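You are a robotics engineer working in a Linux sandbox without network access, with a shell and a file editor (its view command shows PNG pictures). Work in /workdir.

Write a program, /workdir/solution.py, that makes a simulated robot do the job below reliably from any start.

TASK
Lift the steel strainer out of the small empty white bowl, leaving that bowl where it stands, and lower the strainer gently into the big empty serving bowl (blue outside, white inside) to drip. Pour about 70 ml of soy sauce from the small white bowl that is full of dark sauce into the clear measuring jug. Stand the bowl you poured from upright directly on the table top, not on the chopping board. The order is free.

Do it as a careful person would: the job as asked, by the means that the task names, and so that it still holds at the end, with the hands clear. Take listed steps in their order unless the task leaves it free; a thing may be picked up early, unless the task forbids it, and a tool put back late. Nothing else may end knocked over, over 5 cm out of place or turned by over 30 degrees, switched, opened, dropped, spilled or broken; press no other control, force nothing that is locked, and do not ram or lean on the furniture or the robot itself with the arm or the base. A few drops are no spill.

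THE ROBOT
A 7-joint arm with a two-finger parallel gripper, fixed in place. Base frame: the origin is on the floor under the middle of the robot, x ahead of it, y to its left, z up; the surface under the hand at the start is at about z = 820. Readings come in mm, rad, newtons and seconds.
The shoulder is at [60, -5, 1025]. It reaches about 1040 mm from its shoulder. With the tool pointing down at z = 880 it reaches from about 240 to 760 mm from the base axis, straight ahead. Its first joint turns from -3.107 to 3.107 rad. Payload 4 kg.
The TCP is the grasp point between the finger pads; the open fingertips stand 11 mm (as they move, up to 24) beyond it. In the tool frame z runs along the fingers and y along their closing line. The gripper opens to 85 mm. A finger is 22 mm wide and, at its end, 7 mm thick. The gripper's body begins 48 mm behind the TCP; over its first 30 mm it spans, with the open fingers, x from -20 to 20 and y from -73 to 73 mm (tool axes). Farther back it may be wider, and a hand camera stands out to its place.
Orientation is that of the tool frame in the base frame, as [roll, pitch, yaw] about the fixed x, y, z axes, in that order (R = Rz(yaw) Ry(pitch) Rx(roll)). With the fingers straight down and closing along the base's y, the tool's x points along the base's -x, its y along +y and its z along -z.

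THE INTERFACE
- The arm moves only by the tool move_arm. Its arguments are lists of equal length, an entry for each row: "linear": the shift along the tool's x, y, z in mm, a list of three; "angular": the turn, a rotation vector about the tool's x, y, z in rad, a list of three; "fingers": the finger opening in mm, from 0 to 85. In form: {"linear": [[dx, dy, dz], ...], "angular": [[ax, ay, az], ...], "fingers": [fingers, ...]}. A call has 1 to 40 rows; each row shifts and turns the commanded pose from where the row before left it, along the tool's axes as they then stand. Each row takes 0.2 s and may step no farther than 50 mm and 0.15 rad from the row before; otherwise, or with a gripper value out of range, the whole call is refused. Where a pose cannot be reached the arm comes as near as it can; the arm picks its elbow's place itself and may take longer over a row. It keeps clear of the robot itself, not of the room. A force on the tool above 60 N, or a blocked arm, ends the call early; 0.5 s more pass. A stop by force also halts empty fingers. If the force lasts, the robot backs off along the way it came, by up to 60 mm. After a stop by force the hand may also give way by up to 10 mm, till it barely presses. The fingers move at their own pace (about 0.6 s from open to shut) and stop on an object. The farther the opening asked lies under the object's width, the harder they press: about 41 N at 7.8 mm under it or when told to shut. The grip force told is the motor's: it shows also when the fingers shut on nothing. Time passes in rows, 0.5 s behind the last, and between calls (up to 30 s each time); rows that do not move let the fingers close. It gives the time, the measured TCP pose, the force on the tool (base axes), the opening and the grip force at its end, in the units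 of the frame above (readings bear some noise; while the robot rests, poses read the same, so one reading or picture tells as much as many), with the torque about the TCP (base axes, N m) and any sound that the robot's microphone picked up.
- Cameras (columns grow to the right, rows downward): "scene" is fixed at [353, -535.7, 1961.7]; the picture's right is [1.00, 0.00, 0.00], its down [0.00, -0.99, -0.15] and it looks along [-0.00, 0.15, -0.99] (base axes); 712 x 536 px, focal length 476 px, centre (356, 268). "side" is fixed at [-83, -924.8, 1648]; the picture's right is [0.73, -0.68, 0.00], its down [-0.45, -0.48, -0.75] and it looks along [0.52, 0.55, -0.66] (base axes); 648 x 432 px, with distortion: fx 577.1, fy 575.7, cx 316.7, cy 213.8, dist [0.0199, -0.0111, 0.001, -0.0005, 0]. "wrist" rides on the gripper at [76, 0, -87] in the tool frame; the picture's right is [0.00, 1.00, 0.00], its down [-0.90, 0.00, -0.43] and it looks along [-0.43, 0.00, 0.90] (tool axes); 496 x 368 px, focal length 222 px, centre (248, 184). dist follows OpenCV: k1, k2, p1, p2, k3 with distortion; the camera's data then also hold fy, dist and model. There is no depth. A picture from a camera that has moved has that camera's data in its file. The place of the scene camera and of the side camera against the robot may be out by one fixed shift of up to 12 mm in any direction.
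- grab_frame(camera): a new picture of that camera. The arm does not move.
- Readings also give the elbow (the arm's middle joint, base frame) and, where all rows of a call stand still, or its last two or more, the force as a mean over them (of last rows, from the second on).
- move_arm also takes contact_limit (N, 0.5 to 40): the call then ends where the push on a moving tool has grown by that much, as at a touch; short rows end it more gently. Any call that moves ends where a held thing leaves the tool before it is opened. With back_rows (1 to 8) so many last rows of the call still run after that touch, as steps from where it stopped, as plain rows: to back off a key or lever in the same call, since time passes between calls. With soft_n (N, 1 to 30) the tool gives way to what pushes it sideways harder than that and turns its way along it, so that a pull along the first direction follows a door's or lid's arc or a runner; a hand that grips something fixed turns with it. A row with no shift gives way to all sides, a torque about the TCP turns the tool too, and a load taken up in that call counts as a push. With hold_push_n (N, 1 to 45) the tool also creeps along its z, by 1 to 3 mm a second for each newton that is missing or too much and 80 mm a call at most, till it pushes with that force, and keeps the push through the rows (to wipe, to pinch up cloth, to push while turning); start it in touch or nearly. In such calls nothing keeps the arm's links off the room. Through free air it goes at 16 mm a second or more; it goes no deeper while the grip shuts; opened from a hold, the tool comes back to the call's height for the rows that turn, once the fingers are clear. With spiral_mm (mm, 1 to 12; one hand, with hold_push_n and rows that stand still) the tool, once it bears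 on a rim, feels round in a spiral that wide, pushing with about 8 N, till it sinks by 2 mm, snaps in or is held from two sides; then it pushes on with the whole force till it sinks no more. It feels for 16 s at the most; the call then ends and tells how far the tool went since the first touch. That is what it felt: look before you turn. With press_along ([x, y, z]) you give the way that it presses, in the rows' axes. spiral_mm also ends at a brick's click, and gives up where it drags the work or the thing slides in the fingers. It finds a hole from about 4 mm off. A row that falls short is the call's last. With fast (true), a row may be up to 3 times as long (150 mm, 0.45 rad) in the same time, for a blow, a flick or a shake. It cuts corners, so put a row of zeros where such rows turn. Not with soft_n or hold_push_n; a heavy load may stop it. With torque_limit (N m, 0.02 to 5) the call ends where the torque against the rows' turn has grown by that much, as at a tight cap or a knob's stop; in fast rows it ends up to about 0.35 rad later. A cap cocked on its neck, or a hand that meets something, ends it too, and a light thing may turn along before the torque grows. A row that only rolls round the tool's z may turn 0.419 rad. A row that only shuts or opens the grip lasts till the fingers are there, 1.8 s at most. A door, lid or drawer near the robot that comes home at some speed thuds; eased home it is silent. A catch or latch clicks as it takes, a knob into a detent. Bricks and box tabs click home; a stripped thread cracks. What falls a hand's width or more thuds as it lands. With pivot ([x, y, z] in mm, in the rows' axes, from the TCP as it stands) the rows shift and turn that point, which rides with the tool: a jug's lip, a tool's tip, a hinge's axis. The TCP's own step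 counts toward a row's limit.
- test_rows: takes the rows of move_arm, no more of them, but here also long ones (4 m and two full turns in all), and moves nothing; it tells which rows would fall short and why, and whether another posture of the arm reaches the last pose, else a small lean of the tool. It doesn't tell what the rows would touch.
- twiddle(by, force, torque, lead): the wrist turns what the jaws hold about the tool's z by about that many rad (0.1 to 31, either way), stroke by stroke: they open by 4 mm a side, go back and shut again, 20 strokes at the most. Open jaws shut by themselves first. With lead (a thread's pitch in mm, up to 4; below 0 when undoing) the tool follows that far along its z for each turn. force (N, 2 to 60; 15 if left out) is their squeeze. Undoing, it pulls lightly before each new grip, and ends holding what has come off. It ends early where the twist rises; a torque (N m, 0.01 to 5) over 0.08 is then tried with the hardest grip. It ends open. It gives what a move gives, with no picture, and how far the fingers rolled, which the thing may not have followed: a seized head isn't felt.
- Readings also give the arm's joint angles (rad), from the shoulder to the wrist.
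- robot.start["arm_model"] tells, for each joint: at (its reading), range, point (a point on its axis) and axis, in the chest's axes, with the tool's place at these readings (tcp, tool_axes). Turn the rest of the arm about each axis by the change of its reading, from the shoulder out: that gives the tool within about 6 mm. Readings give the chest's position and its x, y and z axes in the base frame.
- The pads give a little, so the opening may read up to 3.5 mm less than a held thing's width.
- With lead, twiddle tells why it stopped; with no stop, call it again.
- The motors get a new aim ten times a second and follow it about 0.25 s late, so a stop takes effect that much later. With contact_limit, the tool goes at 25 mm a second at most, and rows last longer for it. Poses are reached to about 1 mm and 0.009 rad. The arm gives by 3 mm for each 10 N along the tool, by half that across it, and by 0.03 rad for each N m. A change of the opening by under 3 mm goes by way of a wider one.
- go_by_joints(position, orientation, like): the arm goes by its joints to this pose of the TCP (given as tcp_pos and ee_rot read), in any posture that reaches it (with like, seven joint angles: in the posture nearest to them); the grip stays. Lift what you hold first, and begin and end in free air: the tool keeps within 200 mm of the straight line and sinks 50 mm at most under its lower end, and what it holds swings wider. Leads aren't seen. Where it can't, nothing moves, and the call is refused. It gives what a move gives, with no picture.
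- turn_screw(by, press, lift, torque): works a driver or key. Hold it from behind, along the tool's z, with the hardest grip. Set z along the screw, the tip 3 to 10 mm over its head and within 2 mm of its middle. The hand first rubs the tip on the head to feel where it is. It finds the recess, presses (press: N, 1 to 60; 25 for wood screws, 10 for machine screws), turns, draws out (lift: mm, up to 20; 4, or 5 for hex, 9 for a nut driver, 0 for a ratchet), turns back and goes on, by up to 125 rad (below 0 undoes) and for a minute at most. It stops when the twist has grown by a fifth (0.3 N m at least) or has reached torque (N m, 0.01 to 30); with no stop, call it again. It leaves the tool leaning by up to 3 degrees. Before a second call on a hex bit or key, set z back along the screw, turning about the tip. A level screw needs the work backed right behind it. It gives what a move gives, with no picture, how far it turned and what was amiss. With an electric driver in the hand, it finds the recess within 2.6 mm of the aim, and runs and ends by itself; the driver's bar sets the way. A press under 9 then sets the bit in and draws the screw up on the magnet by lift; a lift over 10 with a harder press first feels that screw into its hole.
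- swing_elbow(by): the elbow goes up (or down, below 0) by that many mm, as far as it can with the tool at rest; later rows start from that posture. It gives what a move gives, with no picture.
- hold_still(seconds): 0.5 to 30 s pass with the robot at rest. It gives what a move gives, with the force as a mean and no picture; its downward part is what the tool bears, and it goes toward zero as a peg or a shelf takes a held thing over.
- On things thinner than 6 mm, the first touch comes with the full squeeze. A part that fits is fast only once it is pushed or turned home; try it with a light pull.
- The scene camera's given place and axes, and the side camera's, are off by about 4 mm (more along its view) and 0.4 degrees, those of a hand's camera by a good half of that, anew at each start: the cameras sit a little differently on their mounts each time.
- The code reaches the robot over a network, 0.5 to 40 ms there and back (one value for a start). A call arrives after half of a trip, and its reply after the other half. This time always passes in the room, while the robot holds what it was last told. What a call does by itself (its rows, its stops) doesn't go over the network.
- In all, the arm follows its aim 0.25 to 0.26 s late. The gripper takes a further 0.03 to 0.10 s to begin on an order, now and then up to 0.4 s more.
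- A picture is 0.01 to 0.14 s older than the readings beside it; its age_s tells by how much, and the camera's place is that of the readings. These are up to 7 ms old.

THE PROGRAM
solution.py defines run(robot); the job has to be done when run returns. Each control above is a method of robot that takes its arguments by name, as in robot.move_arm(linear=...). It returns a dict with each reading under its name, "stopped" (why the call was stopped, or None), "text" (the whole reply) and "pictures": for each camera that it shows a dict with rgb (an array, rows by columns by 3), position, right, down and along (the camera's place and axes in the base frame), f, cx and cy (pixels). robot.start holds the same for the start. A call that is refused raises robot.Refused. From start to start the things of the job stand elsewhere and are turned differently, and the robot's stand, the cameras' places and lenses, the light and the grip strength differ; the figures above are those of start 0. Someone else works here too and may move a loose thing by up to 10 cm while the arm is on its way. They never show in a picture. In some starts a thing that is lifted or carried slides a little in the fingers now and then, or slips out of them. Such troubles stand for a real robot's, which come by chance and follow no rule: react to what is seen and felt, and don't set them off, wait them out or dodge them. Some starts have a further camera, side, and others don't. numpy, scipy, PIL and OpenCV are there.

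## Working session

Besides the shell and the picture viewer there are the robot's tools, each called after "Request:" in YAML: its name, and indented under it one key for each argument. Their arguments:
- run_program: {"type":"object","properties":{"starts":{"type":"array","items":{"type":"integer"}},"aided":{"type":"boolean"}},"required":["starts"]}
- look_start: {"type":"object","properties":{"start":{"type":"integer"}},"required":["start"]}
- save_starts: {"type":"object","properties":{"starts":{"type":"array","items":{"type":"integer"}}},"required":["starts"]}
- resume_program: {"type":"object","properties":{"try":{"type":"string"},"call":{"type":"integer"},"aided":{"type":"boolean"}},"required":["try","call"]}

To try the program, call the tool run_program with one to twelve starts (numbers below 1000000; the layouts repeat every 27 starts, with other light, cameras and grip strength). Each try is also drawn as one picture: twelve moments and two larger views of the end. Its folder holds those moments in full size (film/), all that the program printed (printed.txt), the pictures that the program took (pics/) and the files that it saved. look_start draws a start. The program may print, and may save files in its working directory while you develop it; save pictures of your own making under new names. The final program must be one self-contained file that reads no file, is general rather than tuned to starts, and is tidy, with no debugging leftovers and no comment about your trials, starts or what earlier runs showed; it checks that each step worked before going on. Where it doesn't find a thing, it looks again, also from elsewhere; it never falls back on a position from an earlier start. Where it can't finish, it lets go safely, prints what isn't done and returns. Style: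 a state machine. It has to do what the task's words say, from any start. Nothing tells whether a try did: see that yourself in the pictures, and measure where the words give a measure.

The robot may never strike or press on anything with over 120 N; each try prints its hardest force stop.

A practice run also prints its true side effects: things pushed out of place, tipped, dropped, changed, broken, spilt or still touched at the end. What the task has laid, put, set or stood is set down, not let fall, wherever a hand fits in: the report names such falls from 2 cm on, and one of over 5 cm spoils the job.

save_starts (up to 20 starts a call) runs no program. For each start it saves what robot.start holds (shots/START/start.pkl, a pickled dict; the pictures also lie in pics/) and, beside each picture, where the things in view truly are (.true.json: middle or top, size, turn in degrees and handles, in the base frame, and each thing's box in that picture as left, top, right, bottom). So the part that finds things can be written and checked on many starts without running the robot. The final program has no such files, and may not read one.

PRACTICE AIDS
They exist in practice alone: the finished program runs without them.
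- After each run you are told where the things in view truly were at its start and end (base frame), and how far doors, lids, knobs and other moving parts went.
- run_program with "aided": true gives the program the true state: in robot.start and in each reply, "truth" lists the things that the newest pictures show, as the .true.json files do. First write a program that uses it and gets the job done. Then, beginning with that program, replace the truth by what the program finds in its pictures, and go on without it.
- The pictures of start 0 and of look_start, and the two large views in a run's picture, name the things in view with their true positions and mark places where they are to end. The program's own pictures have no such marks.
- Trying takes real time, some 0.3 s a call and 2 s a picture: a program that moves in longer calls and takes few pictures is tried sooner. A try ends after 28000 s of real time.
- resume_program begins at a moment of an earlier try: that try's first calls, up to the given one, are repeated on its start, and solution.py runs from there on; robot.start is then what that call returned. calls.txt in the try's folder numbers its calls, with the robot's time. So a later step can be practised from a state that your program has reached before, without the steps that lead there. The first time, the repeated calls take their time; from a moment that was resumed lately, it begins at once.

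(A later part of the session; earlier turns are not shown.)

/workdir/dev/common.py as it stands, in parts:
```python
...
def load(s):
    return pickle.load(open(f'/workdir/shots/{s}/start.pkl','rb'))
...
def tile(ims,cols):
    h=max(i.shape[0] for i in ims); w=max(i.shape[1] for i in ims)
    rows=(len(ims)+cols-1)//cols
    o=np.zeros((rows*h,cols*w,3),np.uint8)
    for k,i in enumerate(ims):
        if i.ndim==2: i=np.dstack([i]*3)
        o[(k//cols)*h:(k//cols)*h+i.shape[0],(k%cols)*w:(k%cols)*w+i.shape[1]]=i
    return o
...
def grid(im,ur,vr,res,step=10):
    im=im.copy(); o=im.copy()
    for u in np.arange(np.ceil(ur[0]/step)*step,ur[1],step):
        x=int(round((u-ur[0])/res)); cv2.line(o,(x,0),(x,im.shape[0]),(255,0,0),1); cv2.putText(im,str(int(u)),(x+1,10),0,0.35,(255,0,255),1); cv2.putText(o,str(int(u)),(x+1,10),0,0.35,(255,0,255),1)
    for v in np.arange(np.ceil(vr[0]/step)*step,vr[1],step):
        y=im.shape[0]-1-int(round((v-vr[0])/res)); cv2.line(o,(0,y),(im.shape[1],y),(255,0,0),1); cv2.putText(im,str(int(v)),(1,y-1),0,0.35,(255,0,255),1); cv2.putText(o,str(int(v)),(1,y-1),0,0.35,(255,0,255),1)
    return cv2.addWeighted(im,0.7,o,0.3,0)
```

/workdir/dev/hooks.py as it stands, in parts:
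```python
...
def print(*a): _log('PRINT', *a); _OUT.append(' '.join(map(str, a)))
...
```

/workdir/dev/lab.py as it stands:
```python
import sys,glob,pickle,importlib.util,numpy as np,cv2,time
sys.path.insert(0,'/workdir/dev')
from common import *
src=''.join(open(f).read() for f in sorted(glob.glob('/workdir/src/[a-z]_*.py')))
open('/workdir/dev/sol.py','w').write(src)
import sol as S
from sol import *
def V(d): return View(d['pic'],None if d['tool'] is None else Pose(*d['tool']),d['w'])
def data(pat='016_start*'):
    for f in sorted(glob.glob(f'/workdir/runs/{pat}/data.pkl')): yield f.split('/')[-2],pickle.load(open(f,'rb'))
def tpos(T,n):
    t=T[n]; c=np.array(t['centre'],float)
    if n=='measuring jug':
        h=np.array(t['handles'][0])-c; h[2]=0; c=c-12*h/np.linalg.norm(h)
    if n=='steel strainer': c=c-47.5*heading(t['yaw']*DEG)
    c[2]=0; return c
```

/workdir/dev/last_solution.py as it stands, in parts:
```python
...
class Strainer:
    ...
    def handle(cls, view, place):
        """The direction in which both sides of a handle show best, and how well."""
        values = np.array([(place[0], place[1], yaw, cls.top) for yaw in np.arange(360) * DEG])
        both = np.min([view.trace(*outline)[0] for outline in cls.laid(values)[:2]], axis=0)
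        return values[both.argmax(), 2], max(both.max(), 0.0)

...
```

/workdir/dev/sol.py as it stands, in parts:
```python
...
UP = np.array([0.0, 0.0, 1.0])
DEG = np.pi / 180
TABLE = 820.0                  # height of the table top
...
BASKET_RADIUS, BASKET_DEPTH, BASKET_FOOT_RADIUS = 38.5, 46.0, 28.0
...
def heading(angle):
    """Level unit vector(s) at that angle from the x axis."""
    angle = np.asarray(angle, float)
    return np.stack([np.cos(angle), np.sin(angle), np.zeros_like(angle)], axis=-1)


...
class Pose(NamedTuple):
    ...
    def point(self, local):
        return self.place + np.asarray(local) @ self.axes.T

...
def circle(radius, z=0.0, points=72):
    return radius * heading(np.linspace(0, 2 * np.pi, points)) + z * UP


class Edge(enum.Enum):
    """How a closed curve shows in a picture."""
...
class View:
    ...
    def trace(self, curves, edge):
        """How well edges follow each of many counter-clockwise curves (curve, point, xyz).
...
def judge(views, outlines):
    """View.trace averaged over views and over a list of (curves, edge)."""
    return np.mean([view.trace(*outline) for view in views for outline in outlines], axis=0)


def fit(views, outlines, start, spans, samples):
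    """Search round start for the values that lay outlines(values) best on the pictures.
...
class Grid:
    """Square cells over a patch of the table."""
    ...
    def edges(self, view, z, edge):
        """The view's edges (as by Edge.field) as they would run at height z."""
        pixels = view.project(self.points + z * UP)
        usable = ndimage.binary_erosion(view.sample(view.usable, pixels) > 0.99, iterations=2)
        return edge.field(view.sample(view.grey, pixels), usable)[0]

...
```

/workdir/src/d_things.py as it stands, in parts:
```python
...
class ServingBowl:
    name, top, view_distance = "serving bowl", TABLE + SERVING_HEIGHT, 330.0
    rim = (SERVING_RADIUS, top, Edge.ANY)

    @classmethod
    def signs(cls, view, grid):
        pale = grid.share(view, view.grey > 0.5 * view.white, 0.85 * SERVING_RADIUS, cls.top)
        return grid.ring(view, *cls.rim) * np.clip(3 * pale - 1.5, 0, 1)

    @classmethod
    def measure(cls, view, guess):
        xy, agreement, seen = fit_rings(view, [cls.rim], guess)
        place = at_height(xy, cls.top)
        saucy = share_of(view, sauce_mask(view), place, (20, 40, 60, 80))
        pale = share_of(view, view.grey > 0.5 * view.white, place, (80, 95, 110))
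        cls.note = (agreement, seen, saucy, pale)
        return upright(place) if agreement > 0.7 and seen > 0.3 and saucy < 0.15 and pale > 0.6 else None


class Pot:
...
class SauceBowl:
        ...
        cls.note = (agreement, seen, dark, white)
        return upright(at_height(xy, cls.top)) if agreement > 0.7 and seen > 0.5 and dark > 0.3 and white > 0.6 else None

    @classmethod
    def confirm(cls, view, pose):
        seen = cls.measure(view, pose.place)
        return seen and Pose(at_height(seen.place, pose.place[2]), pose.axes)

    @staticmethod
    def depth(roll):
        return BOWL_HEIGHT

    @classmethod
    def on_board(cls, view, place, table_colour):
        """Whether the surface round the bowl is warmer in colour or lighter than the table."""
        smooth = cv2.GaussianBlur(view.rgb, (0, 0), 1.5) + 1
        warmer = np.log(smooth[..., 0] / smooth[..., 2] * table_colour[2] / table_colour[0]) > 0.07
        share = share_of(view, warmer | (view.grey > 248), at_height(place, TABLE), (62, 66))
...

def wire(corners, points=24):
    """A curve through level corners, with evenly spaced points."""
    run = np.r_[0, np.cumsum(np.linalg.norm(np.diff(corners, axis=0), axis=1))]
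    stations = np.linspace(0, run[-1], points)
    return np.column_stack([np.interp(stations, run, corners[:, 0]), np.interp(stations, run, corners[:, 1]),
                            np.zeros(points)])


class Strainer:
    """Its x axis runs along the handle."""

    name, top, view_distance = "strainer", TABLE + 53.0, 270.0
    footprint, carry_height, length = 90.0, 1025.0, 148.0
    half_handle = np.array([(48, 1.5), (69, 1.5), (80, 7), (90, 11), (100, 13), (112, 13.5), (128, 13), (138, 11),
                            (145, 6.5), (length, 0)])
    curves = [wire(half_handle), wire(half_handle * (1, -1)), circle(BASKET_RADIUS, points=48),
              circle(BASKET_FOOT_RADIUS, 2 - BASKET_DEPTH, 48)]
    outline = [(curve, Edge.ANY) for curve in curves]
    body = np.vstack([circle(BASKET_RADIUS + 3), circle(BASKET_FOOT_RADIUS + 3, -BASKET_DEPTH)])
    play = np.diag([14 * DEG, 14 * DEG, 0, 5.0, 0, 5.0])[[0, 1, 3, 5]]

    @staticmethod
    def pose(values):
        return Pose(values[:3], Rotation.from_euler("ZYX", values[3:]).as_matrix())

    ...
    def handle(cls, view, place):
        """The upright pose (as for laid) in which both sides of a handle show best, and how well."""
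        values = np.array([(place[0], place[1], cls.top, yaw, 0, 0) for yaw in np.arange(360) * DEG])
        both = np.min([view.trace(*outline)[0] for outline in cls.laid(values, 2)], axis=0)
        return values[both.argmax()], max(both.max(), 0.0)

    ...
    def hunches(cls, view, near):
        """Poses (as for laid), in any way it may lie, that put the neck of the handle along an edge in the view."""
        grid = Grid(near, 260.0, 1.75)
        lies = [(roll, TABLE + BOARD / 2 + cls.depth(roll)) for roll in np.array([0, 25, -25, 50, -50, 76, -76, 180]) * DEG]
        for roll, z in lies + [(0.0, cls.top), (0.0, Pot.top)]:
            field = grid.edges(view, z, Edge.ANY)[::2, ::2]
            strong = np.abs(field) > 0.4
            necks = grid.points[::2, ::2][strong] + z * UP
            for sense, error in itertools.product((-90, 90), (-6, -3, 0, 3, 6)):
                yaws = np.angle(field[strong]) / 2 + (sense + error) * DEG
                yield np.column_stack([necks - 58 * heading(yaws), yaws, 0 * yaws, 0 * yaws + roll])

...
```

View /tmp/a.png

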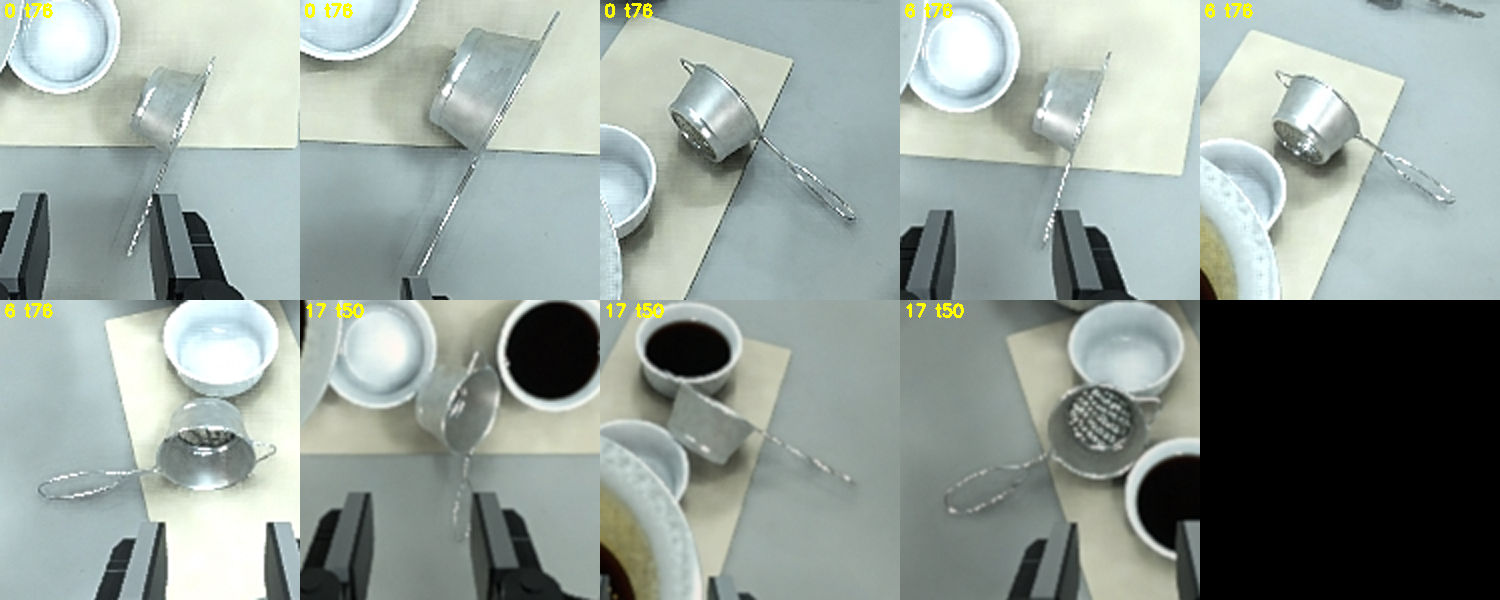

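```bash
cd /workdir && python3 - <<'E'
def sub(f,a,b,n=1):
    s=open(f).read(); assert s.count(a)>=1,(f,a); open(f,'w').write(s.replace(a,b) if n==0 else s.replace(a,b,n))
def between(f,a,b,new):
    s=open(f).read(); i=s.index(a); j=s.index(b,i); open(f,'w').write(s[:i]+new+s[j:])
D='src/d_things.py'
between(D,'def wire(','class Strainer','''def wire(corners, points=24):
    """A curve through the corners, with evenly spaced points."""
    run = np.r_[0, np.cumsum(np.linalg.norm(np.diff(corners, axis=0), axis=1))]
    return np.column_stack([np.interp(np.linspace(0, run[-1], points), run, values) for values in np.transpose(corners)])


''')
between(D,'    half_handle = ','    body =','''    half_handle = np.array([(48, 1.5, 0), (69, 1.5, 0), (80, 7, 0), (90, 11, 0), (100, 13, 0), (112, 13.5, 0),
                            (128, 13, 0), (138, 11, 0), (145, 6.5, 0), (length, 0, 0)])
    curves = [wire(half_handle), wire(half_handle * (1, -1, 1)), circle(BASKET_RADIUS, points=48),
              circle(BASKET_FOOT_RADIUS, 2 - BASKET_DEPTH, 48)]
    flank = np.array([(BASKET_RADIUS - 2, 0, -4), (BASKET_FOOT_RADIUS, 0, 4 - BASKET_DEPTH)])
    flanks = [wire(flank, 8), wire(flank * (-1, 1, 1), 8)]
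    wires = [(curve, Edge.BRIGHT_LINE) for curve in curves[:3]]
    outline = [(curve, Edge.ANY) for curve in curves]
''')
between(D,'''    @classmethod
    def laid(''','''    @classmethod
    def handle''','''    @classmethod
    def laid(cls, values, parts=None):
        """Its wires, or other parts, for rows of x, y, z, yaw, pitch and roll."""
        turns = Rotation.from_euler("ZYX", values[:, 3:]).as_matrix().transpose(0, 2, 1)
        return [(curve @ turns + values[:, None, :3], edge) for curve, edge in parts or cls.wires]

''')
sub(D,'cls.laid(values, 2)','cls.laid(values)[:2]')
E
cat > dev/ev6.py <<'E'
from lab import *
np.set_printoptions(precision=2,suppress=True,linewidth=200)
S_=Strainer; A=Edge.ANY
hook=wire(np.array([(-36,14,0),(-53,3,0),(-53,-3,0),(-36,-14,0)]),12)
parts=S_.outline+[(c,A) for c in S_.flanks]+[(hook,A)]
for s in (0,1,6,11,13,17):
    W=pickle.load(open(f'/workdir/runs/022_start{s}/views.pkl','rb')); ds=[d for d in W if d['state']=='find_fallen_strainer'][:3]; vs=[V(d) for d in ds]; t=ds[-1]['truth']['steel strainer']
    res=[]
    for sg in (1,-1):
        e=np.array([t['yaw'],0,sg*t['tilt']])*DEG; p=np.array(t['centre'])-Rotation.from_euler('ZYX',e).apply((47.5,0,-22))
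        b,a,se=fit(vs,lambda v:S_.laid(v,parts),np.r_[p,e],(4,4,4,2*DEG,4*DEG,8*DEG),3); res.append((a,b,p))
    a,b,p=max(res,key=lambda r:r[0]); print(s,round(a,2),b[:3]-p,b[2].round(),b[3:]/DEG)
    for v in vs: print('    ',np.array([v.trace(*o)[0][0] for o in S_.laid(b[None],parts)]),np.array([v.trace(*o)[0][0] for o in S_.laid(b[None])]))
E
cd dev && python3 ev6.py
```

```text
0 0.51 [0. 4. 4.] 857.0 [116.  16. -76.]
     [0.42 0.44 0.64 0.25 0.67 0.66 0.35] [0.34 0.35 0.08]
     [0.6  0.51 0.62 0.35 0.23 0.78 0.91] [0.26 0.26 0.12]
     [0.42 0.4  0.08 0.55 0.54 0.48 0.26] [0.11 0.21 0.05]
1 0.43 [0. 4. 4.] 857.0 [120.  16. -84.]
     [0.39 0.32 0.52 0.21 0.33 0.44 0.64] [0.22 0.35 0.2 ]
     [0.46 0.31 0.43 0.62 0.48 0.5  0.75] [0.01 0.18 0.14]
     [0.45 0.32 0.07 0.43 0.42 0.65 0.19] [0.08 0.1  0.01]
6 0.46 [0. 4. 8.] 861.0 [126.  12. -76.]
     [0.29 0.22 0.58 0.26 0.53 0.73 0.3 ] [0.18 0.2  0.13]
     [0.43 0.44 0.25 0.33 0.44 0.76 0.33] [ 0.03 -0.    0.  ]
     [0.55 0.63 0.66 0.43 0.18 0.66 0.29] [0.4  0.29 0.04]
11 0.44 [ 0.  8. 12.] 865.0 [123.  12. -76.]
     [0.26 0.22 0.71 0.22 0.62 0.31 0.67] [0.31 0.25 0.24]
     [0.32 0.34 0.13 0.4  0.68 0.55 0.38] [0.   0.08 0.01]
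     [0.44 0.47 0.5  0.13 0.62 0.58 0.22] [0.02 0.19 0.17]
13 0.4 [ 0.  4. -4.] 849.0 [118.  16. -76.]
     [0.3  0.37 0.54 0.13 0.35 0.37 0.35] [0.19 0.07 0.2 ]
     [0.   0.   0.05 0.45 0.   0.62 0.57] [0.   0.   0.08]
     [0. 0. 0. 0. 0. 0. 0.] [0. 0. 0.]
17 0.34 [-8.  4. 16.] 876.0 [175.  16. -50.]
     [ 0.28  0.22  0.54  0.32  0.17 -0.22  0.49] [0.17 0.06 0.29]
     [0.16 0.12 0.7  0.49 0.57 0.35 0.81] [0.22 0.17 0.35]
     [ 0.17  0.11  0.72  0.43 -0.2   0.63  0.24] [0.07 0.01 0.32]
```

```bash
cd /workdir && sed -i "s/e=np.array(\[t\['yaw'\],0,sg\*t\['tilt'\]\])/e=np.array([t['yaw'],13,sg*t['tilt']])/; s/(4,4,4,2\*DEG,4\*DEG,8\*DEG),3)/(5,5,5,2*DEG,4*DEG,8*DEG),4)/" dev/ev6.py && cd dev && python3 ev6.py
```

```text
0 0.53 [ 2.53  2.16 -5.49] 858.0 [118.59  22.63 -76.49]
     [0.4  0.49 0.59 0.26 0.65 0.69 0.16] [0.24 0.43 0.12]
     [0.64 0.57 0.57 0.43 0.17 0.81 0.89] [0.26 0.39 0.03]
     [0.56 0.53 0.11 0.54 0.56 0.7  0.35] [0.01 0.13 0.05]
1 0.44 [ 0.8   0.8  -5.86] 858.0 [122.49  18.88 -80.84]
     [0.31 0.39 0.55 0.12 0.35 0.44 0.66] [0.11 0.11 0.26]
     [0.34 0.38 0.63 0.5  0.37 0.5  0.81] [0.35 0.02 0.27]
     [0.52 0.33 0.11 0.42 0.48 0.63 0.21] [-0.    0.15 -0.01]
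6 0.47 [ 0.8   3.02 -3.64] 860.0 [124.99  13.64 -77.28]
     [0.38 0.31 0.62 0.31 0.56 0.7  0.44] [0.32 0.25 0.15]
     [0.4  0.34 0.3  0.37 0.48 0.79 0.26] [-0.03  0.15 -0.01]
     [0.54 0.64 0.61 0.42 0.23 0.56 0.21] [ 0.36  0.3  -0.  ]
11 0.45 [0.8  5.12 0.31] 864.0 [122.73  11.57 -78.86]
     [0.25 0.21 0.77 0.29 0.63 0.31 0.67] [0.29 0.22 0.21]
     [0.32 0.37 0.16 0.52 0.67 0.56 0.38] [0.02 0.04 0.01]
     [0.43 0.49 0.51 0.15 0.58 0.6  0.16] [0.03 0.2  0.  ]
13 0.43 [ 5.86  2.65 -0.93] 863.0 [119.8   22.63 -80.05]
     [0.43 0.46 0.6  0.12 0.46 0.35 0.62] [0.02 0.   0.46]
     [0.   0.   0.01 0.42 0.   0.6  0.43] [0.   0.   0.02]
     [0. 0. 0. 0. 0. 0. 0.] [0. 0. 0.]
17 0.39 [-5.12  3.64  5.86] 876.0 [176.95  19.86 -50.49]
     [ 0.4   0.25  0.48  0.31  0.11 -0.15  0.43] [0.19 0.16 0.21]
     [0.25 0.19 0.67 0.54 0.55 0.4  0.75] [0.11 0.12 0.27]
     [ 0.35  0.42  0.76  0.4  -0.2   0.74  0.47] [0.   0.14 0.34]
```

```bash
cd /workdir && python3 - <<'E'
def sub(f,a,b,n=1):
    s=open(f).read(); assert s.count(a)>=1,(f,a); open(f,'w').write(s.replace(a,b) if n==0 else s.replace(a,b,n))
def between(f,a,b,new):
    s=open(f).read(); i=s.index(a); j=s.index(b,i); open(f,'w').write(s[:i]+new+s[j:])
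D='src/d_things.py'
between(D,'    flank = np','    wires =','''    flank = np.array([(BASKET_RADIUS - 2, 0, -4), (BASKET_FOOT_RADIUS, 0, 4 - BASKET_DEPTH)])
    hook = wire([(-36, 14, 0), (-53, 3, 0), (-53, -3, 0), (-36, -14, 0)], 8)
''')
sub(D,"    outline = [(curve, Edge.ANY) for curve in curves]\n","""    outline = [(curve, Edge.ANY) for curve in curves]
    sketch = [(curve, Edge.ANY) for curve in [curve[::2] for curve in curves] + [wire(flank, 6), wire(flank * (-1, 1, 1), 6), hook]]
    # Ways in which it comes to rest: roll and pitch in degrees, and the height of the middle of its rim.
    lies = [(0, 0, TABLE + 48), (0, 0, top), (0, 0, Pot.top), (180, 0, TABLE + 3), (25, 8, TABLE + 53), (-25, 8, TABLE + 53),
            (50, 16, TABLE + 53), (-50, 16, TABLE + 53), (77, 14, TABLE + 39), (-77, 14, TABLE + 39)]
""")
between(D,'''        grid = Grid(near, 260.0, 1.75)''','''    @staticmethod
    def lies_in''','''        grid = Grid(near, 240.0, 1.75)
        for roll, pitch, z in cls.lies:
            ahead, neck_height = 58 * np.cos(pitch * DEG), z - 58 * np.sin(pitch * DEG)
            field = grid.edges(view, neck_height, Edge.ANY)[::2, ::2]
            strong = np.abs(field) > 0.4
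            for turn in (-95, -90, -85, 85, 90, 95) * bool(strong.any()):
                yaws = np.angle(field[strong]) / 2 + turn * DEG
                places = grid.points[::2, ::2][strong] + z * UP - ahead * heading(yaws)
                yield np.column_stack([places, yaws, np.tile((pitch * DEG, roll * DEG), (len(yaws), 1))])

    @classmethod
    def fallen(cls, views, near):
        """Find it however it has come to lie, in views from several sides."""
        def sketched(values):
            return cls.laid(values, cls.sketch)

        def best_of(values, witnesses, count):
            return values[np.argsort(-judge(witnesses, sketched(values))[0])[:count]]

        shortlist = np.vstack([best_of(values, [view], 30) for view in views for values in cls.hunches(view, near)])
        fits = [fit(views, sketched, start, (4, 4, 5, 3 * DEG, 5 * DEG, 12 * DEG), 4) for start in best_of(shortlist, views, 8)]
        best, agreement, seen = max(fits, key=lambda result: result[1] * result[2])
        cls.note = [(np.r_[b[:3], b[3:] / DEG].round().tolist(), round(float(a), 2), round(float(s), 2)) for b, a, s in fits]
        return cls.pose(best) if agreement > 0.3 and seen > 0.5 else None

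''')
E
cat > dev/ev5.py <<'E'
from lab import *
jobs=[(f'022_start{s}',None) for s in (0,1,6,11,13,17)]+[(f'021_start{s}',(-3,-1)) for s in (0,1,2,4,6,10,12)]+[('017_start124',(24,68))]
for run,idx in jobs:
    W=pickle.load(open(f'/workdir/runs/{run}/views.pkl','rb')); ds=[W[i] for i in idx] if idx else [d for d in W if d['state']=='find_fallen_strainer'][:3]
    vs=[V(d) for d in ds]; t=ds[-1]['truth']['steel strainer']
    t0=time.time(); p=Strainer.fallen(vs,np.array(t['centre'])+[50,40,0]); b=sorted(Strainer.note,key=lambda r:-r[1]*r[2])
    wrong=[r[1:] for r in b if np.linalg.norm(Strainer.pose(np.r_[r[0][:3],np.array(r[0][3:])*DEG]).point((47.5,0,-22))-t['centre'])>20]
    print(run,t['tilt'],t['yaw'],None if p is None else np.round(p.point((47.5,0,-22))-t['centre']),f'{time.time()-t0:.0f}s',b[0],'wrong',wrong[:1])
E
cd dev && python3 ev5.py
```

```text
022_start0 76 116.0 [  2.  -1. -12.] 12s ([502.0, -516.0, 857.0, 117.0, 20.0, -78.0], 0.54, 0.96) wrong [(0.5, 1.0)]
022_start1 76 120.0 [ 39.  15. -19.] 10s ([536.0, -438.0, 847.0, 47.0, 20.0, -87.0], 0.48, 1.0) wrong [(0.48, 1.0)]
022_start6 76 126.0 [ 3.  3. -6.] 11s ([517.0, -466.0, 859.0, 124.0, 15.0, -78.0], 0.48, 0.97) wrong [(0.39, 1.0)]
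022_start11 76 123.0 [1. 6. 3.] 24s ([448.0, -466.0, 865.0, 123.0, 11.0, -79.0], 0.45, 0.94) wrong [(0.39, 0.98)]
022_start13 76 118.0 [  82. -137.  -11.] 22s ([664.0, -552.0, 855.0, -129.0, 15.0, -74.0], 0.44, 0.87) wrong [(0.44, 0.87)]
022_start17 50 179.0 [141. -44.  -4.] 25s ([796.0, -17.0, 871.0, -76.0, 24.0, -62.0], 0.45, 1.0) wrong [(0.45, 1.0)]
021_start0 76 112.0 [43.  2. -6.] 12s ([495.0, -477.0, 847.0, 47.0, 4.0, -89.0], 0.56, 1.0) wrong [(0.56, 1.0)]
021_start1 76 121.0 [ -2. -21.  -5.] 13s ([494.0, -483.0, 847.0, 47.0, 4.0, -87.0], 0.6, 1.0) wrong [(0.6, 1.0)]
021_start2 0 128.0 [ 3. 12. 10.] 12s ([538.0, -396.0, 876.0, 128.0, -1.0, -23.0], 0.53, 1.0) wrong [(0.52, 1.0)]
021_start4 76 -134.0 [ 75. -49. -11.] 13s ([578.0, 61.0, 850.0, -85.0, 13.0, -73.0], 0.46, 1.0) wrong [(0.46, 1.0)]
021_start6 46 131.0 [32. 28. -7.] 13s ([567.0, -333.0, 847.0, -134.0, 5.0, 86.0], 0.52, 1.0) wrong [(0.52, 1.0)]
021_start10 7 124.0 [ 6.  6. 12.] 12s ([593.0, -363.0, 875.0, 124.0, 3.0, -23.0], 0.57, 0.92) wrong []
021_start12 5 160.0 [  0.  12. -53.] 13s ([484.0, -299.0, 884.0, 163.0, 10.0, -23.0], 0.55, 0.99) wrong [(0.55, 0.99)]
017_start124 180 -160.0 [59. 64. -1.] 13s ([682.0, -60.0, 859.0, 90.0, 10.0, 79.0], 0.61, 1.0) wrong [(0.61, 1.0)]
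```

```bash
cd /workdir; ls; ls dev runs | head -80; wc -l src/*.py; cat dev/build.sh
```

```text
__pycache__
dev
pics
runs
shots
solution.py
src
start0
dev:
base0.py
build.sh
common.py
ev1.py
ev2.py
ev3.py
ev4.py
ev5.py
ev6.py
exp_bowl.py
exp_collect.py
exp_dens.py
exp_drop.py
exp_hand.py
exp_pour.py
exp_str.py
hooks.py
kin0.py
lab.py
last_solution.py
lib0.py
pours.py
sc0.png
sc1.png
sc2.png
sc3.png
sc4.png
sd.png
sol.py
t.png
t2.png
t3.png
v1.py
v2.py
v3.py
v4.py
v5.py
v6.py

runs:
003_start8
004_start24
005_start24
006_start24
007_start12
007_start19
007_start24
008_start24
008_start7
009_start1
009_start2
009_start24
009_start3
009_start5
009_start6
009_start7
009_start9
010_start24
010_start7
011_start24
011_start34
011_start51
011_start61
011_start7
011_start78
012_start10
012_start11
012_start13
012_start14
012_start15
012_start16
012_start24
012_start34
012_start51
012_start61
012_start7
012_start78
013_start0
013_start14
  108 src/a_head.py
  197 src/b_arm.py
  175 src/c_view.py
  345 src/d_things.py
   72 src/e_map.py
  475 src/f_job.py
 1372 total
cd /workdir; cat src/[a-z]_*.py > dev/sol.py; if [ "$1" = final ]; then cp dev/sol.py solution.py; else cat dev/sol.py dev/hooks.py > solution.py; fi; python3 -m pyflakes dev/sol.py 2>/dev/null || python3 -m py_compile solution.py
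```

```bash
cd /workdir; cat src/a_head.py src/b_arm.py src/c_view.py
```

```text
"""Move the strainer to the serving bowl, pour 70 ml of soy sauce into the jug, stand the bowl on the table.

Lengths are in mm, angles in rad, forces in N; places are in the robot's base frame.
"""
import enum
import itertools
from typing import NamedTuple

import cv2
import numpy as np
from scipy import ndimage
from scipy.spatial.transform import Rotation

UP = np.array([0.0, 0.0, 1.0])
DEG = np.pi / 180

TABLE = 820.0                  # height of the table top
BOARD = 4.0                    # thickness of the chopping board
SAFE_HEIGHT = 1100.0           # the empty hand travels at or above this height
VIEWING_HEIGHT = 1045.0        # and looks round from no lower than this

POUR_ML = 70.0
POUR_SLACK_ML = 6.0            # sauce leaves the lip in gulps of about twice this
SAUCE_N_PER_ML = 1.13 * 9.81e-3
ML_PER_RAD = 4.4 / DEG         # sauce that leaves the bowl for a further tilt, once it flows

FINGERTIP = 24.0               # shut fingertips beyond the TCP
WRIST_CAMERA = np.array([76.0, 0.0, -87.0])
WRIST_CAMERA_PITCH = 0.444

BOWL_RADIUS, BOWL_HEIGHT = 51.0, 42.0
SAUCE_RADIUS, SAUCE_BELOW_LIP = 43.0, 12.5
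JUG_RADIUS, JUG_HEIGHT, JUG_FOOT_RADII = 58.0, 145.0, (41.5, 49.0)
SERVING_RADIUS, SERVING_HEIGHT, SERVING_FLOOR = 123.5, 100.0, 11.0
POT_RADIUS, POT_HEIGHT = 124.5, 111.0
BASKET_RADIUS, BASKET_DEPTH, BASKET_FOOT_RADIUS = 38.5, 46.0, 28.0


class Setback(Exception):
    """A step did not work out."""


# ---------------------------------------------------------------- geometry

def heading(angle):
    """Level unit vector(s) at that angle from the x axis."""
    angle = np.asarray(angle, float)
    return np.stack([np.cos(angle), np.sin(angle), np.zeros_like(angle)], axis=-1)


def bearing(vector):
    return np.arctan2(vector[1], vector[0])


def wrap(angle):
    return (angle + np.pi) % (2 * np.pi) - np.pi


def spin(rotation_vector):
    return Rotation.from_rotvec(rotation_vector).as_matrix()


def spin_vector(matrix):
    return Rotation.from_matrix(matrix).as_rotvec()


def at_height(point, z):
    return np.array([point[0], point[1], z], float)


def gap(a, b):
    """Distance in plan view."""
    return float(np.hypot(a[0] - b[0], a[1] - b[1]))


class Pose(NamedTuple):
    place: np.ndarray
    axes: np.ndarray

    @staticmethod
    def aimed(place, z_axis, y_axis):
        return Pose(np.array(place, float), np.column_stack([np.cross(y_axis, z_axis), y_axis, z_axis]))

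    def __matmul__(self, inner):
        return Pose(self.point(inner.place), self.axes @ inner.axes)

    def inverse(self):
        return Pose(-self.axes.T @ self.place, self.axes.T)

    def point(self, local):
        return self.place + np.asarray(local) @ self.axes.T

    def shifted(self, by):
        return Pose(self.place + by, self.axes)

    def backed(self, distance):
        """Drawn back along its own z axis."""
        return self.shifted(-distance * self.axes[:, 2])

    def toward(self, goal, share):
        turn = spin(share * spin_vector(goal.axes @ self.axes.T))
        return Pose(self.place + share * (goal.place - self.place), turn @ self.axes)

    def turned(self, rotation_vector, pivot):
        turn = spin(rotation_vector)
        return Pose(pivot + turn @ (self.place - pivot), turn @ self.axes)


# ---------------------------------------------------------------- the arm

class ArmModel:
    """Kinematics from the joint axes that the robot reports."""

    WRIST_TO_TCP = 310.0

    def __init__(self, start):
        model = start["arm_model"]
        chest = Pose(np.array(start["chest position"], float), np.array(start["chest axes"], float).T)
        self.zero = np.array(model["at"])
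        self.limits = np.array(model["range"])
        self.points = chest.point(model["point"])
        self.directions = np.array(model["axis"]) @ chest.axes.T
        self.directions /= np.linalg.norm(self.directions, axis=1, keepdims=True)
        tool_axes = Rotation.from_matrix(np.array(model["tool_axes"]).T).as_matrix()
        self.tool = chest @ Pose(np.array(model["tcp"], float), tool_axes)
        self.shoulder = self.points[0]

    def outward(self, point):
        """Bearing of a point as seen from the shoulder."""
        return bearing(point - self.shoulder)

    def arc(self, start, goal, share):
        """A pose on a way between two that swings round the shoulder."""
        swing = wrap(self.outward(goal.place) - self.outward(start.place)) * UP
        return start.toward(goal.turned(-swing, self.shoulder), share).turned(share * swing, self.shoulder)

    def forward(self, joints):
        """The tool's pose, and a point on each joint's axis with its direction."""
        link, points, directions = Pose(np.zeros(3), np.eye(3)), [], []
        turns = spin(self.directions * (joints - self.zero)[:, None])
        for point, direction, turn in zip(self.points, self.directions, turns):
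            points.append(link.point(point))
            directions.append(link.axes @ direction)
            link = link @ Pose(point - turn @ point, turn)
        return link @ self.tool, np.array(points), np.array(directions)

    def posture(self, pose):
        """Joint angles with the elbow up and not leaning back, or None if the pose is not within easy reach."""
        swing = self.outward(pose.backed(self.WRIST_TO_TCP).place)
        joints = np.array([swing, 0.4, 0.0, 1.3, 0.0, 1.4, wrap(bearing(pose.axes[:, 0]) - swing)])
        for _ in range(30):
            tool, points, directions = self.forward(joints)
            miss = np.r_[(pose.place - tool.place) / 1000, 0.3 * spin_vector(pose.axes @ tool.axes.T), -0.3 * joints[2]]
            if np.abs(miss).max() < 2e-4:
                joints = wrap(joints)
                slack = np.minimum(joints - self.limits[:, 0], self.limits[:, 1] - joints)
                return joints if slack.min() > 0.12 and joints[1] > -0.15 and joints[3] > 0.3 else None
            jacobian = np.vstack([np.cross(directions, tool.place - points).T / 1000, 0.3 * directions.T,
                                  0.3 * np.eye(7)[2]])
            step = jacobian.T @ np.linalg.solve(jacobian @ jacobian.T + 1e-5 * np.eye(7), miss)
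            joints = joints + step * min(1.0, 0.4 / np.abs(step).max())
        return None

    def reaches(self, *poses):
        """Whether the arm can pass through these poses in turn."""
        last = None
        for pose in poses:
            joints = self.posture(pose)
            if joints is None or (last is not None and np.abs(joints - last).max() > 2.0):
                return False
            last = joints
        return True


class Arm:
    """Moves in base-frame poses and keeps the latest readings."""

    def __init__(self, robot):
        self.robot = robot
        self.model = ArmModel(robot.start)
        self.reading = robot.start
        self.pose = self.measured
        self.opening = 85.0

    @property
    def measured(self):
        axes = Rotation.from_euler("xyz", self.reading["ee_rot"]).as_matrix()
        return Pose(np.array(self.reading["tcp_pos"], float), axes)

    @property
    def width(self):
        return self.reading["width"]

    def follow(self, poses, **options):
        """Run one row for each pose. Returns why the arm stopped short, or None."""
        for first in range(0, len(poses), 40):
            steps = []
            for pose in poses[first:first + 40]:
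                steps.append(self.pose.inverse() @ pose)
                self.pose = pose
            self.reading = self.robot.move_arm(
                linear=[step.place.tolist() for step in steps],
                angular=[spin_vector(step.axes).tolist() for step in steps],
                fingers=[self.opening] * len(steps), **options)
            fell_short = any(key.startswith("out of reach") for key in self.reading)
            if self.reading["stopped"] or fell_short:
                self.pose = self.measured
                return self.reading["stopped"] or "out of reach"
        return None

    def path(self, goal, step, turn=0.1, pivot=np.zeros(3), eased=True):
        """Poses up to the goal, in which the pivot (tool axes) runs straight, by at most step and turn a row."""
        start, end = self.pose.point(pivot), goal.point(pivot)
        rotation = spin_vector(self.pose.axes.T @ goal.axes)
        angle = np.linalg.norm(rotation)
        rows = max((np.linalg.norm(end - start) + angle * np.linalg.norm(pivot)) / step, angle / turn)
        rows = max(1, int(np.ceil(rows * (np.pi / 2 if eased else 1))))
        shares = np.arange(1, rows + 1) / rows
        if eased:
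            shares = (1 - np.cos(np.pi * shares)) / 2
        all_axes = self.pose.axes @ spin(np.outer(shares, rotation))
        return [Pose(start + share * (end - start) - axes @ pivot, axes) for share, axes in zip(shares, all_axes)]

    def glide(self, goal, step=30.0, turn=0.1, pivot=np.zeros(3), **options):
        stop = self.follow(self.path(goal, step, turn, pivot), **options)
        if stop:
            raise Setback(f"a move ended early ({stop})")

    def feel(self, goal, step, force):
        """Go toward the goal slowly. Returns whether a touch ended the move."""
        return bool(self.follow(self.path(goal, step, eased=False), contact_limit=force))

    def grip(self, *openings):
        for opening in openings:
            self.opening = float(opening)
            self.follow([self.pose])

    def above(self, pose):
        """The pose raised to the travelling height, and moved in or out as far as the reach demands."""
        raised = pose.shifted(max(0.0, SAFE_HEIGHT - pose.place[2]) * UP)
        for inward in sorted(range(-100, 240, 20), key=abs):
            candidate = raised.shifted(-inward * heading(self.model.outward(pose.place)))
            if self.model.reaches(candidate):
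                return candidate
        return raised

    def rise(self):
        if self.pose.place[2] < SAFE_HEIGHT - 1:
            self.glide(self.above(self.pose))

    def travel(self, goal):
        """Take the empty hand over everything on the table to the goal."""
        self.rise()
        over = self.above(goal)
        if not self.swing(over):
            course = bearing(sum(heading(self.model.outward(pose.place)) for pose in (self.pose, over)))
            halfway = Pose.aimed(at_height(self.model.shoulder + 480 * heading(course), SAFE_HEIGHT + 50), -UP,
                                 heading(course - np.pi / 2))
            if not (self.swing(halfway) and self.swing(over)):
                raise Setback("the arm finds no way to a place")
        if over.place[2] > goal.place[2]:
            self.glide(goal)

    def swing(self, goal):
        """Go to the goal by the joints. Returns whether there was a way."""
        joints = self.model.posture(goal)
        if joints is None:
            return False
        try:
            self.reading = self.robot.go_by_joints(
                position=goal.place.tolist(), orientation=Rotation.from_matrix(goal.axes).as_euler("xyz").tolist(),
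                like=joints.tolist())
        except self.robot.Refused:
            return False
        self.pose = self.measured if self.reading["stopped"] else goal
        if self.reading["stopped"]:
            raise Setback(f"a move ended early ({self.reading['stopped']})")
        return True

    def viewpoint(self, target, distance, dip=90 * DEG, aside=0.0):
        """A pose from which the hand camera sees the target past the fingers, as near that dip as the reach allows."""
        course = self.model.outward(target) + aside
        for change in sorted(np.arange(-48, 37, 6) * DEG, key=abs):
            sight = np.cos(dip + change) * heading(course) - np.sin(dip + change) * UP
            pitch = dip + change + 12 * DEG - WRIST_CAMERA_PITCH
            pose = Pose.aimed(target - distance * sight, np.cos(pitch) * heading(course) - np.sin(pitch) * UP,
                              heading(course - np.pi / 2))
            pose = pose.shifted(-pose.axes @ WRIST_CAMERA)
            pose = pose.shifted(max(0.0, VIEWING_HEIGHT - pose.place[2]) * UP)
            if self.model.reaches(pose, self.above(pose)):
                return pose
        return None

    def wait(self, seconds):
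        self.reading = self.robot.hold_still(seconds=seconds)

    def weight(self):
        self.wait(30)
        return -self.reading["mean force"][2]

    def look(self, camera="wrist"):
        picture = self.robot.grab_frame(camera=camera)["pictures"][camera]
        return View(picture, self.measured if camera == "wrist" else None, self.width)


# ---------------------------------------------------------------- pictures

def box_corners(xs, ys, zs):
    return np.array(list(itertools.product(xs, ys, zs)), float)


def circle(radius, z=0.0, points=72):
    return radius * heading(np.linspace(0, 2 * np.pi, points)) + z * UP


class Edge(enum.Enum):
    """How a closed curve shows in a picture."""

    LIGHT_INSIDE = enum.auto()
    DARK_INSIDE = enum.auto()
    ANY = enum.auto()
    BRIGHT_LINE = enum.auto()

    def pattern(self, outward):
        """What field() holds on a curve with this outward normal (a complex unit number)."""
        return {Edge.LIGHT_INSIDE: -outward, Edge.DARK_INSIDE: outward}.get(self, outward ** 2)

    def field(self, grey, usable):
        """Per pixel, the direction of such an edge as a complex number that fades out in the grain, and its contrast."""
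        gradient = cv2.Sobel(grey, cv2.CV_32F, 1, 0) + 1j * cv2.Sobel(grey, cv2.CV_32F, 0, 1)
        contrast = np.abs(gradient)
        grain = max(3.0 * np.median(contrast[usable]), 8.0) if usable.any() else 8.0
        if self is Edge.ANY:
            power = ndimage.gaussian_filter(contrast ** 2, 0.9)
            return usable * ndimage.gaussian_filter(gradient ** 2, 0.9) / (power + grain ** 2), np.sqrt(power)
        if self is Edge.BRIGHT_LINE:
            thin = cv2.morphologyEx(grey, cv2.MORPH_TOPHAT, cv2.getStructuringElement(cv2.MORPH_ELLIPSE, (7, 7)))
            xx, yy, xy = (cv2.Sobel(thin, cv2.CV_32F, *order, ksize=5) / 4 for order in ((2, 0), (0, 2), (1, 1)))
            gradient = (yy - xx - 2j * xy) * (xx + yy < 0)
            contrast, grain = np.abs(gradient), 2 * grain
        return usable * gradient / np.hypot(contrast, grain), contrast


class View:
    """A picture with its camera."""

    def __init__(self, picture, tool=None, opening=0.0):
        axes = np.column_stack([picture[name] for name in ("right", "down", "along")])
        self.camera = Pose(np.array(picture["position"], float), axes)
        self.focal = np.array([picture["f"], picture.get("fy", picture["f"])])
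        self.centre = np.array([picture["cx"], picture["cy"]]) - 0.5
        self.distortion = picture.get("dist")
        self.tool = tool
        self.fields = {}
        self.rgb = np.asarray(picture["rgb"], np.float32)
        self.grey = cv2.GaussianBlur(self.rgb.mean(axis=2), (0, 0), 0.7)
        self.white = np.percentile(self.grey, 99)
        self.usable = np.zeros(self.grey.shape, np.uint8)
        self.usable[2:-2, 2:-2] = 1
        if tool is not None:
            self.mask_fingers(opening / 2)

    def mask_fingers(self, half):
        for side in (-1, 1):
            pad = box_corners((-13, 13), (side * (half - 2), side * (half + 15)), (-20, FINGERTIP + 1))
            links = np.vstack([box_corners((-15, 15), (side * (half - 2), side * (half + 16)), (-15,)),
                               box_corners((-15, 15), (side * (half - 2), side * (half + 30)), (-26,)),
                               box_corners((-21, 21), (0, side * 72), (-70,))])
            self.hide(self.tool.point(pad))
            self.hide(self.tool.point(links))

    def hide(self, points):
        """Leave out what the hull of these points covers."""
        cv2.fillConvexPoly(self.usable, cv2.convexHull(self.project(points).round().astype(np.int32)), 0)
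        self.fields.clear()

    def project(self, points):
        local = (points - self.camera.place) @ self.camera.axes
        flat = np.clip(local[..., :2] / np.maximum(local[..., 2:], 1e-3), -2.0, 2.0)
        if self.distortion is not None:
            k1, k2, p1, p2, k3 = self.distortion
            x, y = flat[..., 0], flat[..., 1]
            r2 = np.minimum(x * x + y * y, 1.0)
            stretch = 1 + r2 * (k1 + r2 * (k2 + r2 * k3))
            flat = np.stack([x * stretch + 2 * p1 * x * y + p2 * (r2 + 2 * x * x),
                             y * stretch + 2 * p2 * x * y + p1 * (r2 + 2 * y * y)], axis=-1)
        return (self.centre + self.focal * flat).astype(np.float32)

    @staticmethod
    def sample(image, pixels):
        """The image's values at a table of pixels; zero outside."""
        return cv2.remap(np.asarray(image, np.float32), pixels, None, cv2.INTER_LINEAR)

    def trace(self, curves, edge):
        """How well edges follow each of many counter-clockwise curves (curve, point, xyz).

        Returns the agreement (up to 1), the same weighted by contrast, and the share of each curve in view.
        """
        if edge not in self.fields:
            field, contrast = edge.field(self.grey, self.usable > 0)
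            self.fields[edge] = np.dstack([field.real, field.imag, np.sqrt(contrast), self.usable]).astype(np.float32)
        pixels = self.project(curves)
        along = np.gradient(pixels[..., 0] + 1j * pixels[..., 1], axis=1)
        wanted = edge.pattern(1j * along / (np.abs(along) + 1e-6))
        real, imaginary, contrast, usable = self.sample(self.fields[edge], pixels).transpose(2, 0, 1)
        agreement = real * wanted.real + imaginary * wanted.imag
        return agreement.mean(axis=1), (agreement * contrast).mean(axis=1), usable.mean(axis=1)


def judge(views, outlines):
    """View.trace averaged over views and over a list of (curves, edge)."""
    return np.mean([view.trace(*outline) for view in views for outline in outlines], axis=0)


def fit(views, outlines, start, spans, samples):
    """Search round start for the values that lay outlines(values) best on the pictures.

    outlines gives a list of (curves, edge) for a table of values.
    Returns the values, the agreement of what is in view, and the share in view.
    """
    best, spans = np.array(start, float), np.array(spans, float)
    for _ in range(4):
        steps = [np.linspace(-span, span, samples if span else 1) for span in spans]
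        values = best + np.array(list(itertools.product(*steps)))
        agreement, strength, seen = judge(views, outlines(values))
        winner = strength.argmax()
        best, spans, samples = values[winner], spans * 2.0 / (samples - 1), min(samples, 5)
    return best, agreement[winner] / max(seen[winner], 0.25), seen[winner]


class Grid:
    """Square cells over a patch of the table."""

    def __init__(self, centre, reach, cell):
        steps = np.arange(-reach, reach + cell, cell)
        self.cell = cell
        self.points = np.stack([*np.meshgrid(centre[0] + steps, centre[1] + steps), np.zeros((len(steps),) * 2)], -1)

    def distances(self, place):
        return np.linalg.norm(self.points[..., :2] - place[:2], axis=-1)

    def within(self, place, radius):
        return self.distances(place) < radius

    def offsets(self, radius):
        steps = np.arange(-int(radius / self.cell) - 3, int(radius / self.cell) + 4) * self.cell
        return steps[None, :] + 1j * steps[:, None]

    def mean_over(self, field, weights):
        """Round every cell, the real part of the field's mean under complex weights."""
        total = sum(cv2.filter2D(part(field).astype(np.float32), -1, part(weights), borderType=cv2.BORDER_CONSTANT)
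                    for part in (np.real, np.imag) if part(weights).any())
        return total / np.abs(weights).sum()

    def edges(self, view, z, edge):
        """The view's edges (as by Edge.field) as they would run at height z."""
        pixels = view.project(self.points + z * UP)
        usable = ndimage.binary_erosion(view.sample(view.usable, pixels) > 0.99, iterations=2)
        return edge.field(view.sample(view.grey, pixels), usable)[0]

    def ring(self, view, radius, z, edge):
        """For every cell, how well the view shows a level circle round it at height z."""
        field = self.edges(view, z, edge)
        offsets = self.offsets(radius)
        band = np.exp(-0.5 * ((np.abs(offsets) - radius) / (0.6 * self.cell)) ** 2)
        return np.maximum(self.mean_over(field, band * edge.pattern(np.exp(1j * np.angle(offsets)))), 0.0)

    def share(self, view, mask, radius, z):
        """For every cell, the share of the visible disc round it at height z that the mask covers."""
        pixels = view.project(self.points + z * UP)
        disc = (np.abs(self.offsets(radius)) < radius) * 1.0
        covered, seen = (self.mean_over(view.sample(image, pixels), disc) for image in (mask * view.usable, view.usable))
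        return covered / np.maximum(seen, 0.2)

    def peaks(self, score, count, apart=30.0):
        """The cells (row, column) of the highest local maxima, best first."""
        crests = (score == ndimage.maximum_filter(score, 2 * int(apart / self.cell) + 1)) & (score > 0)
        return [tuple(cell) for cell in np.argwhere(crests)[np.argsort(-score[crests])[:count]]]
```

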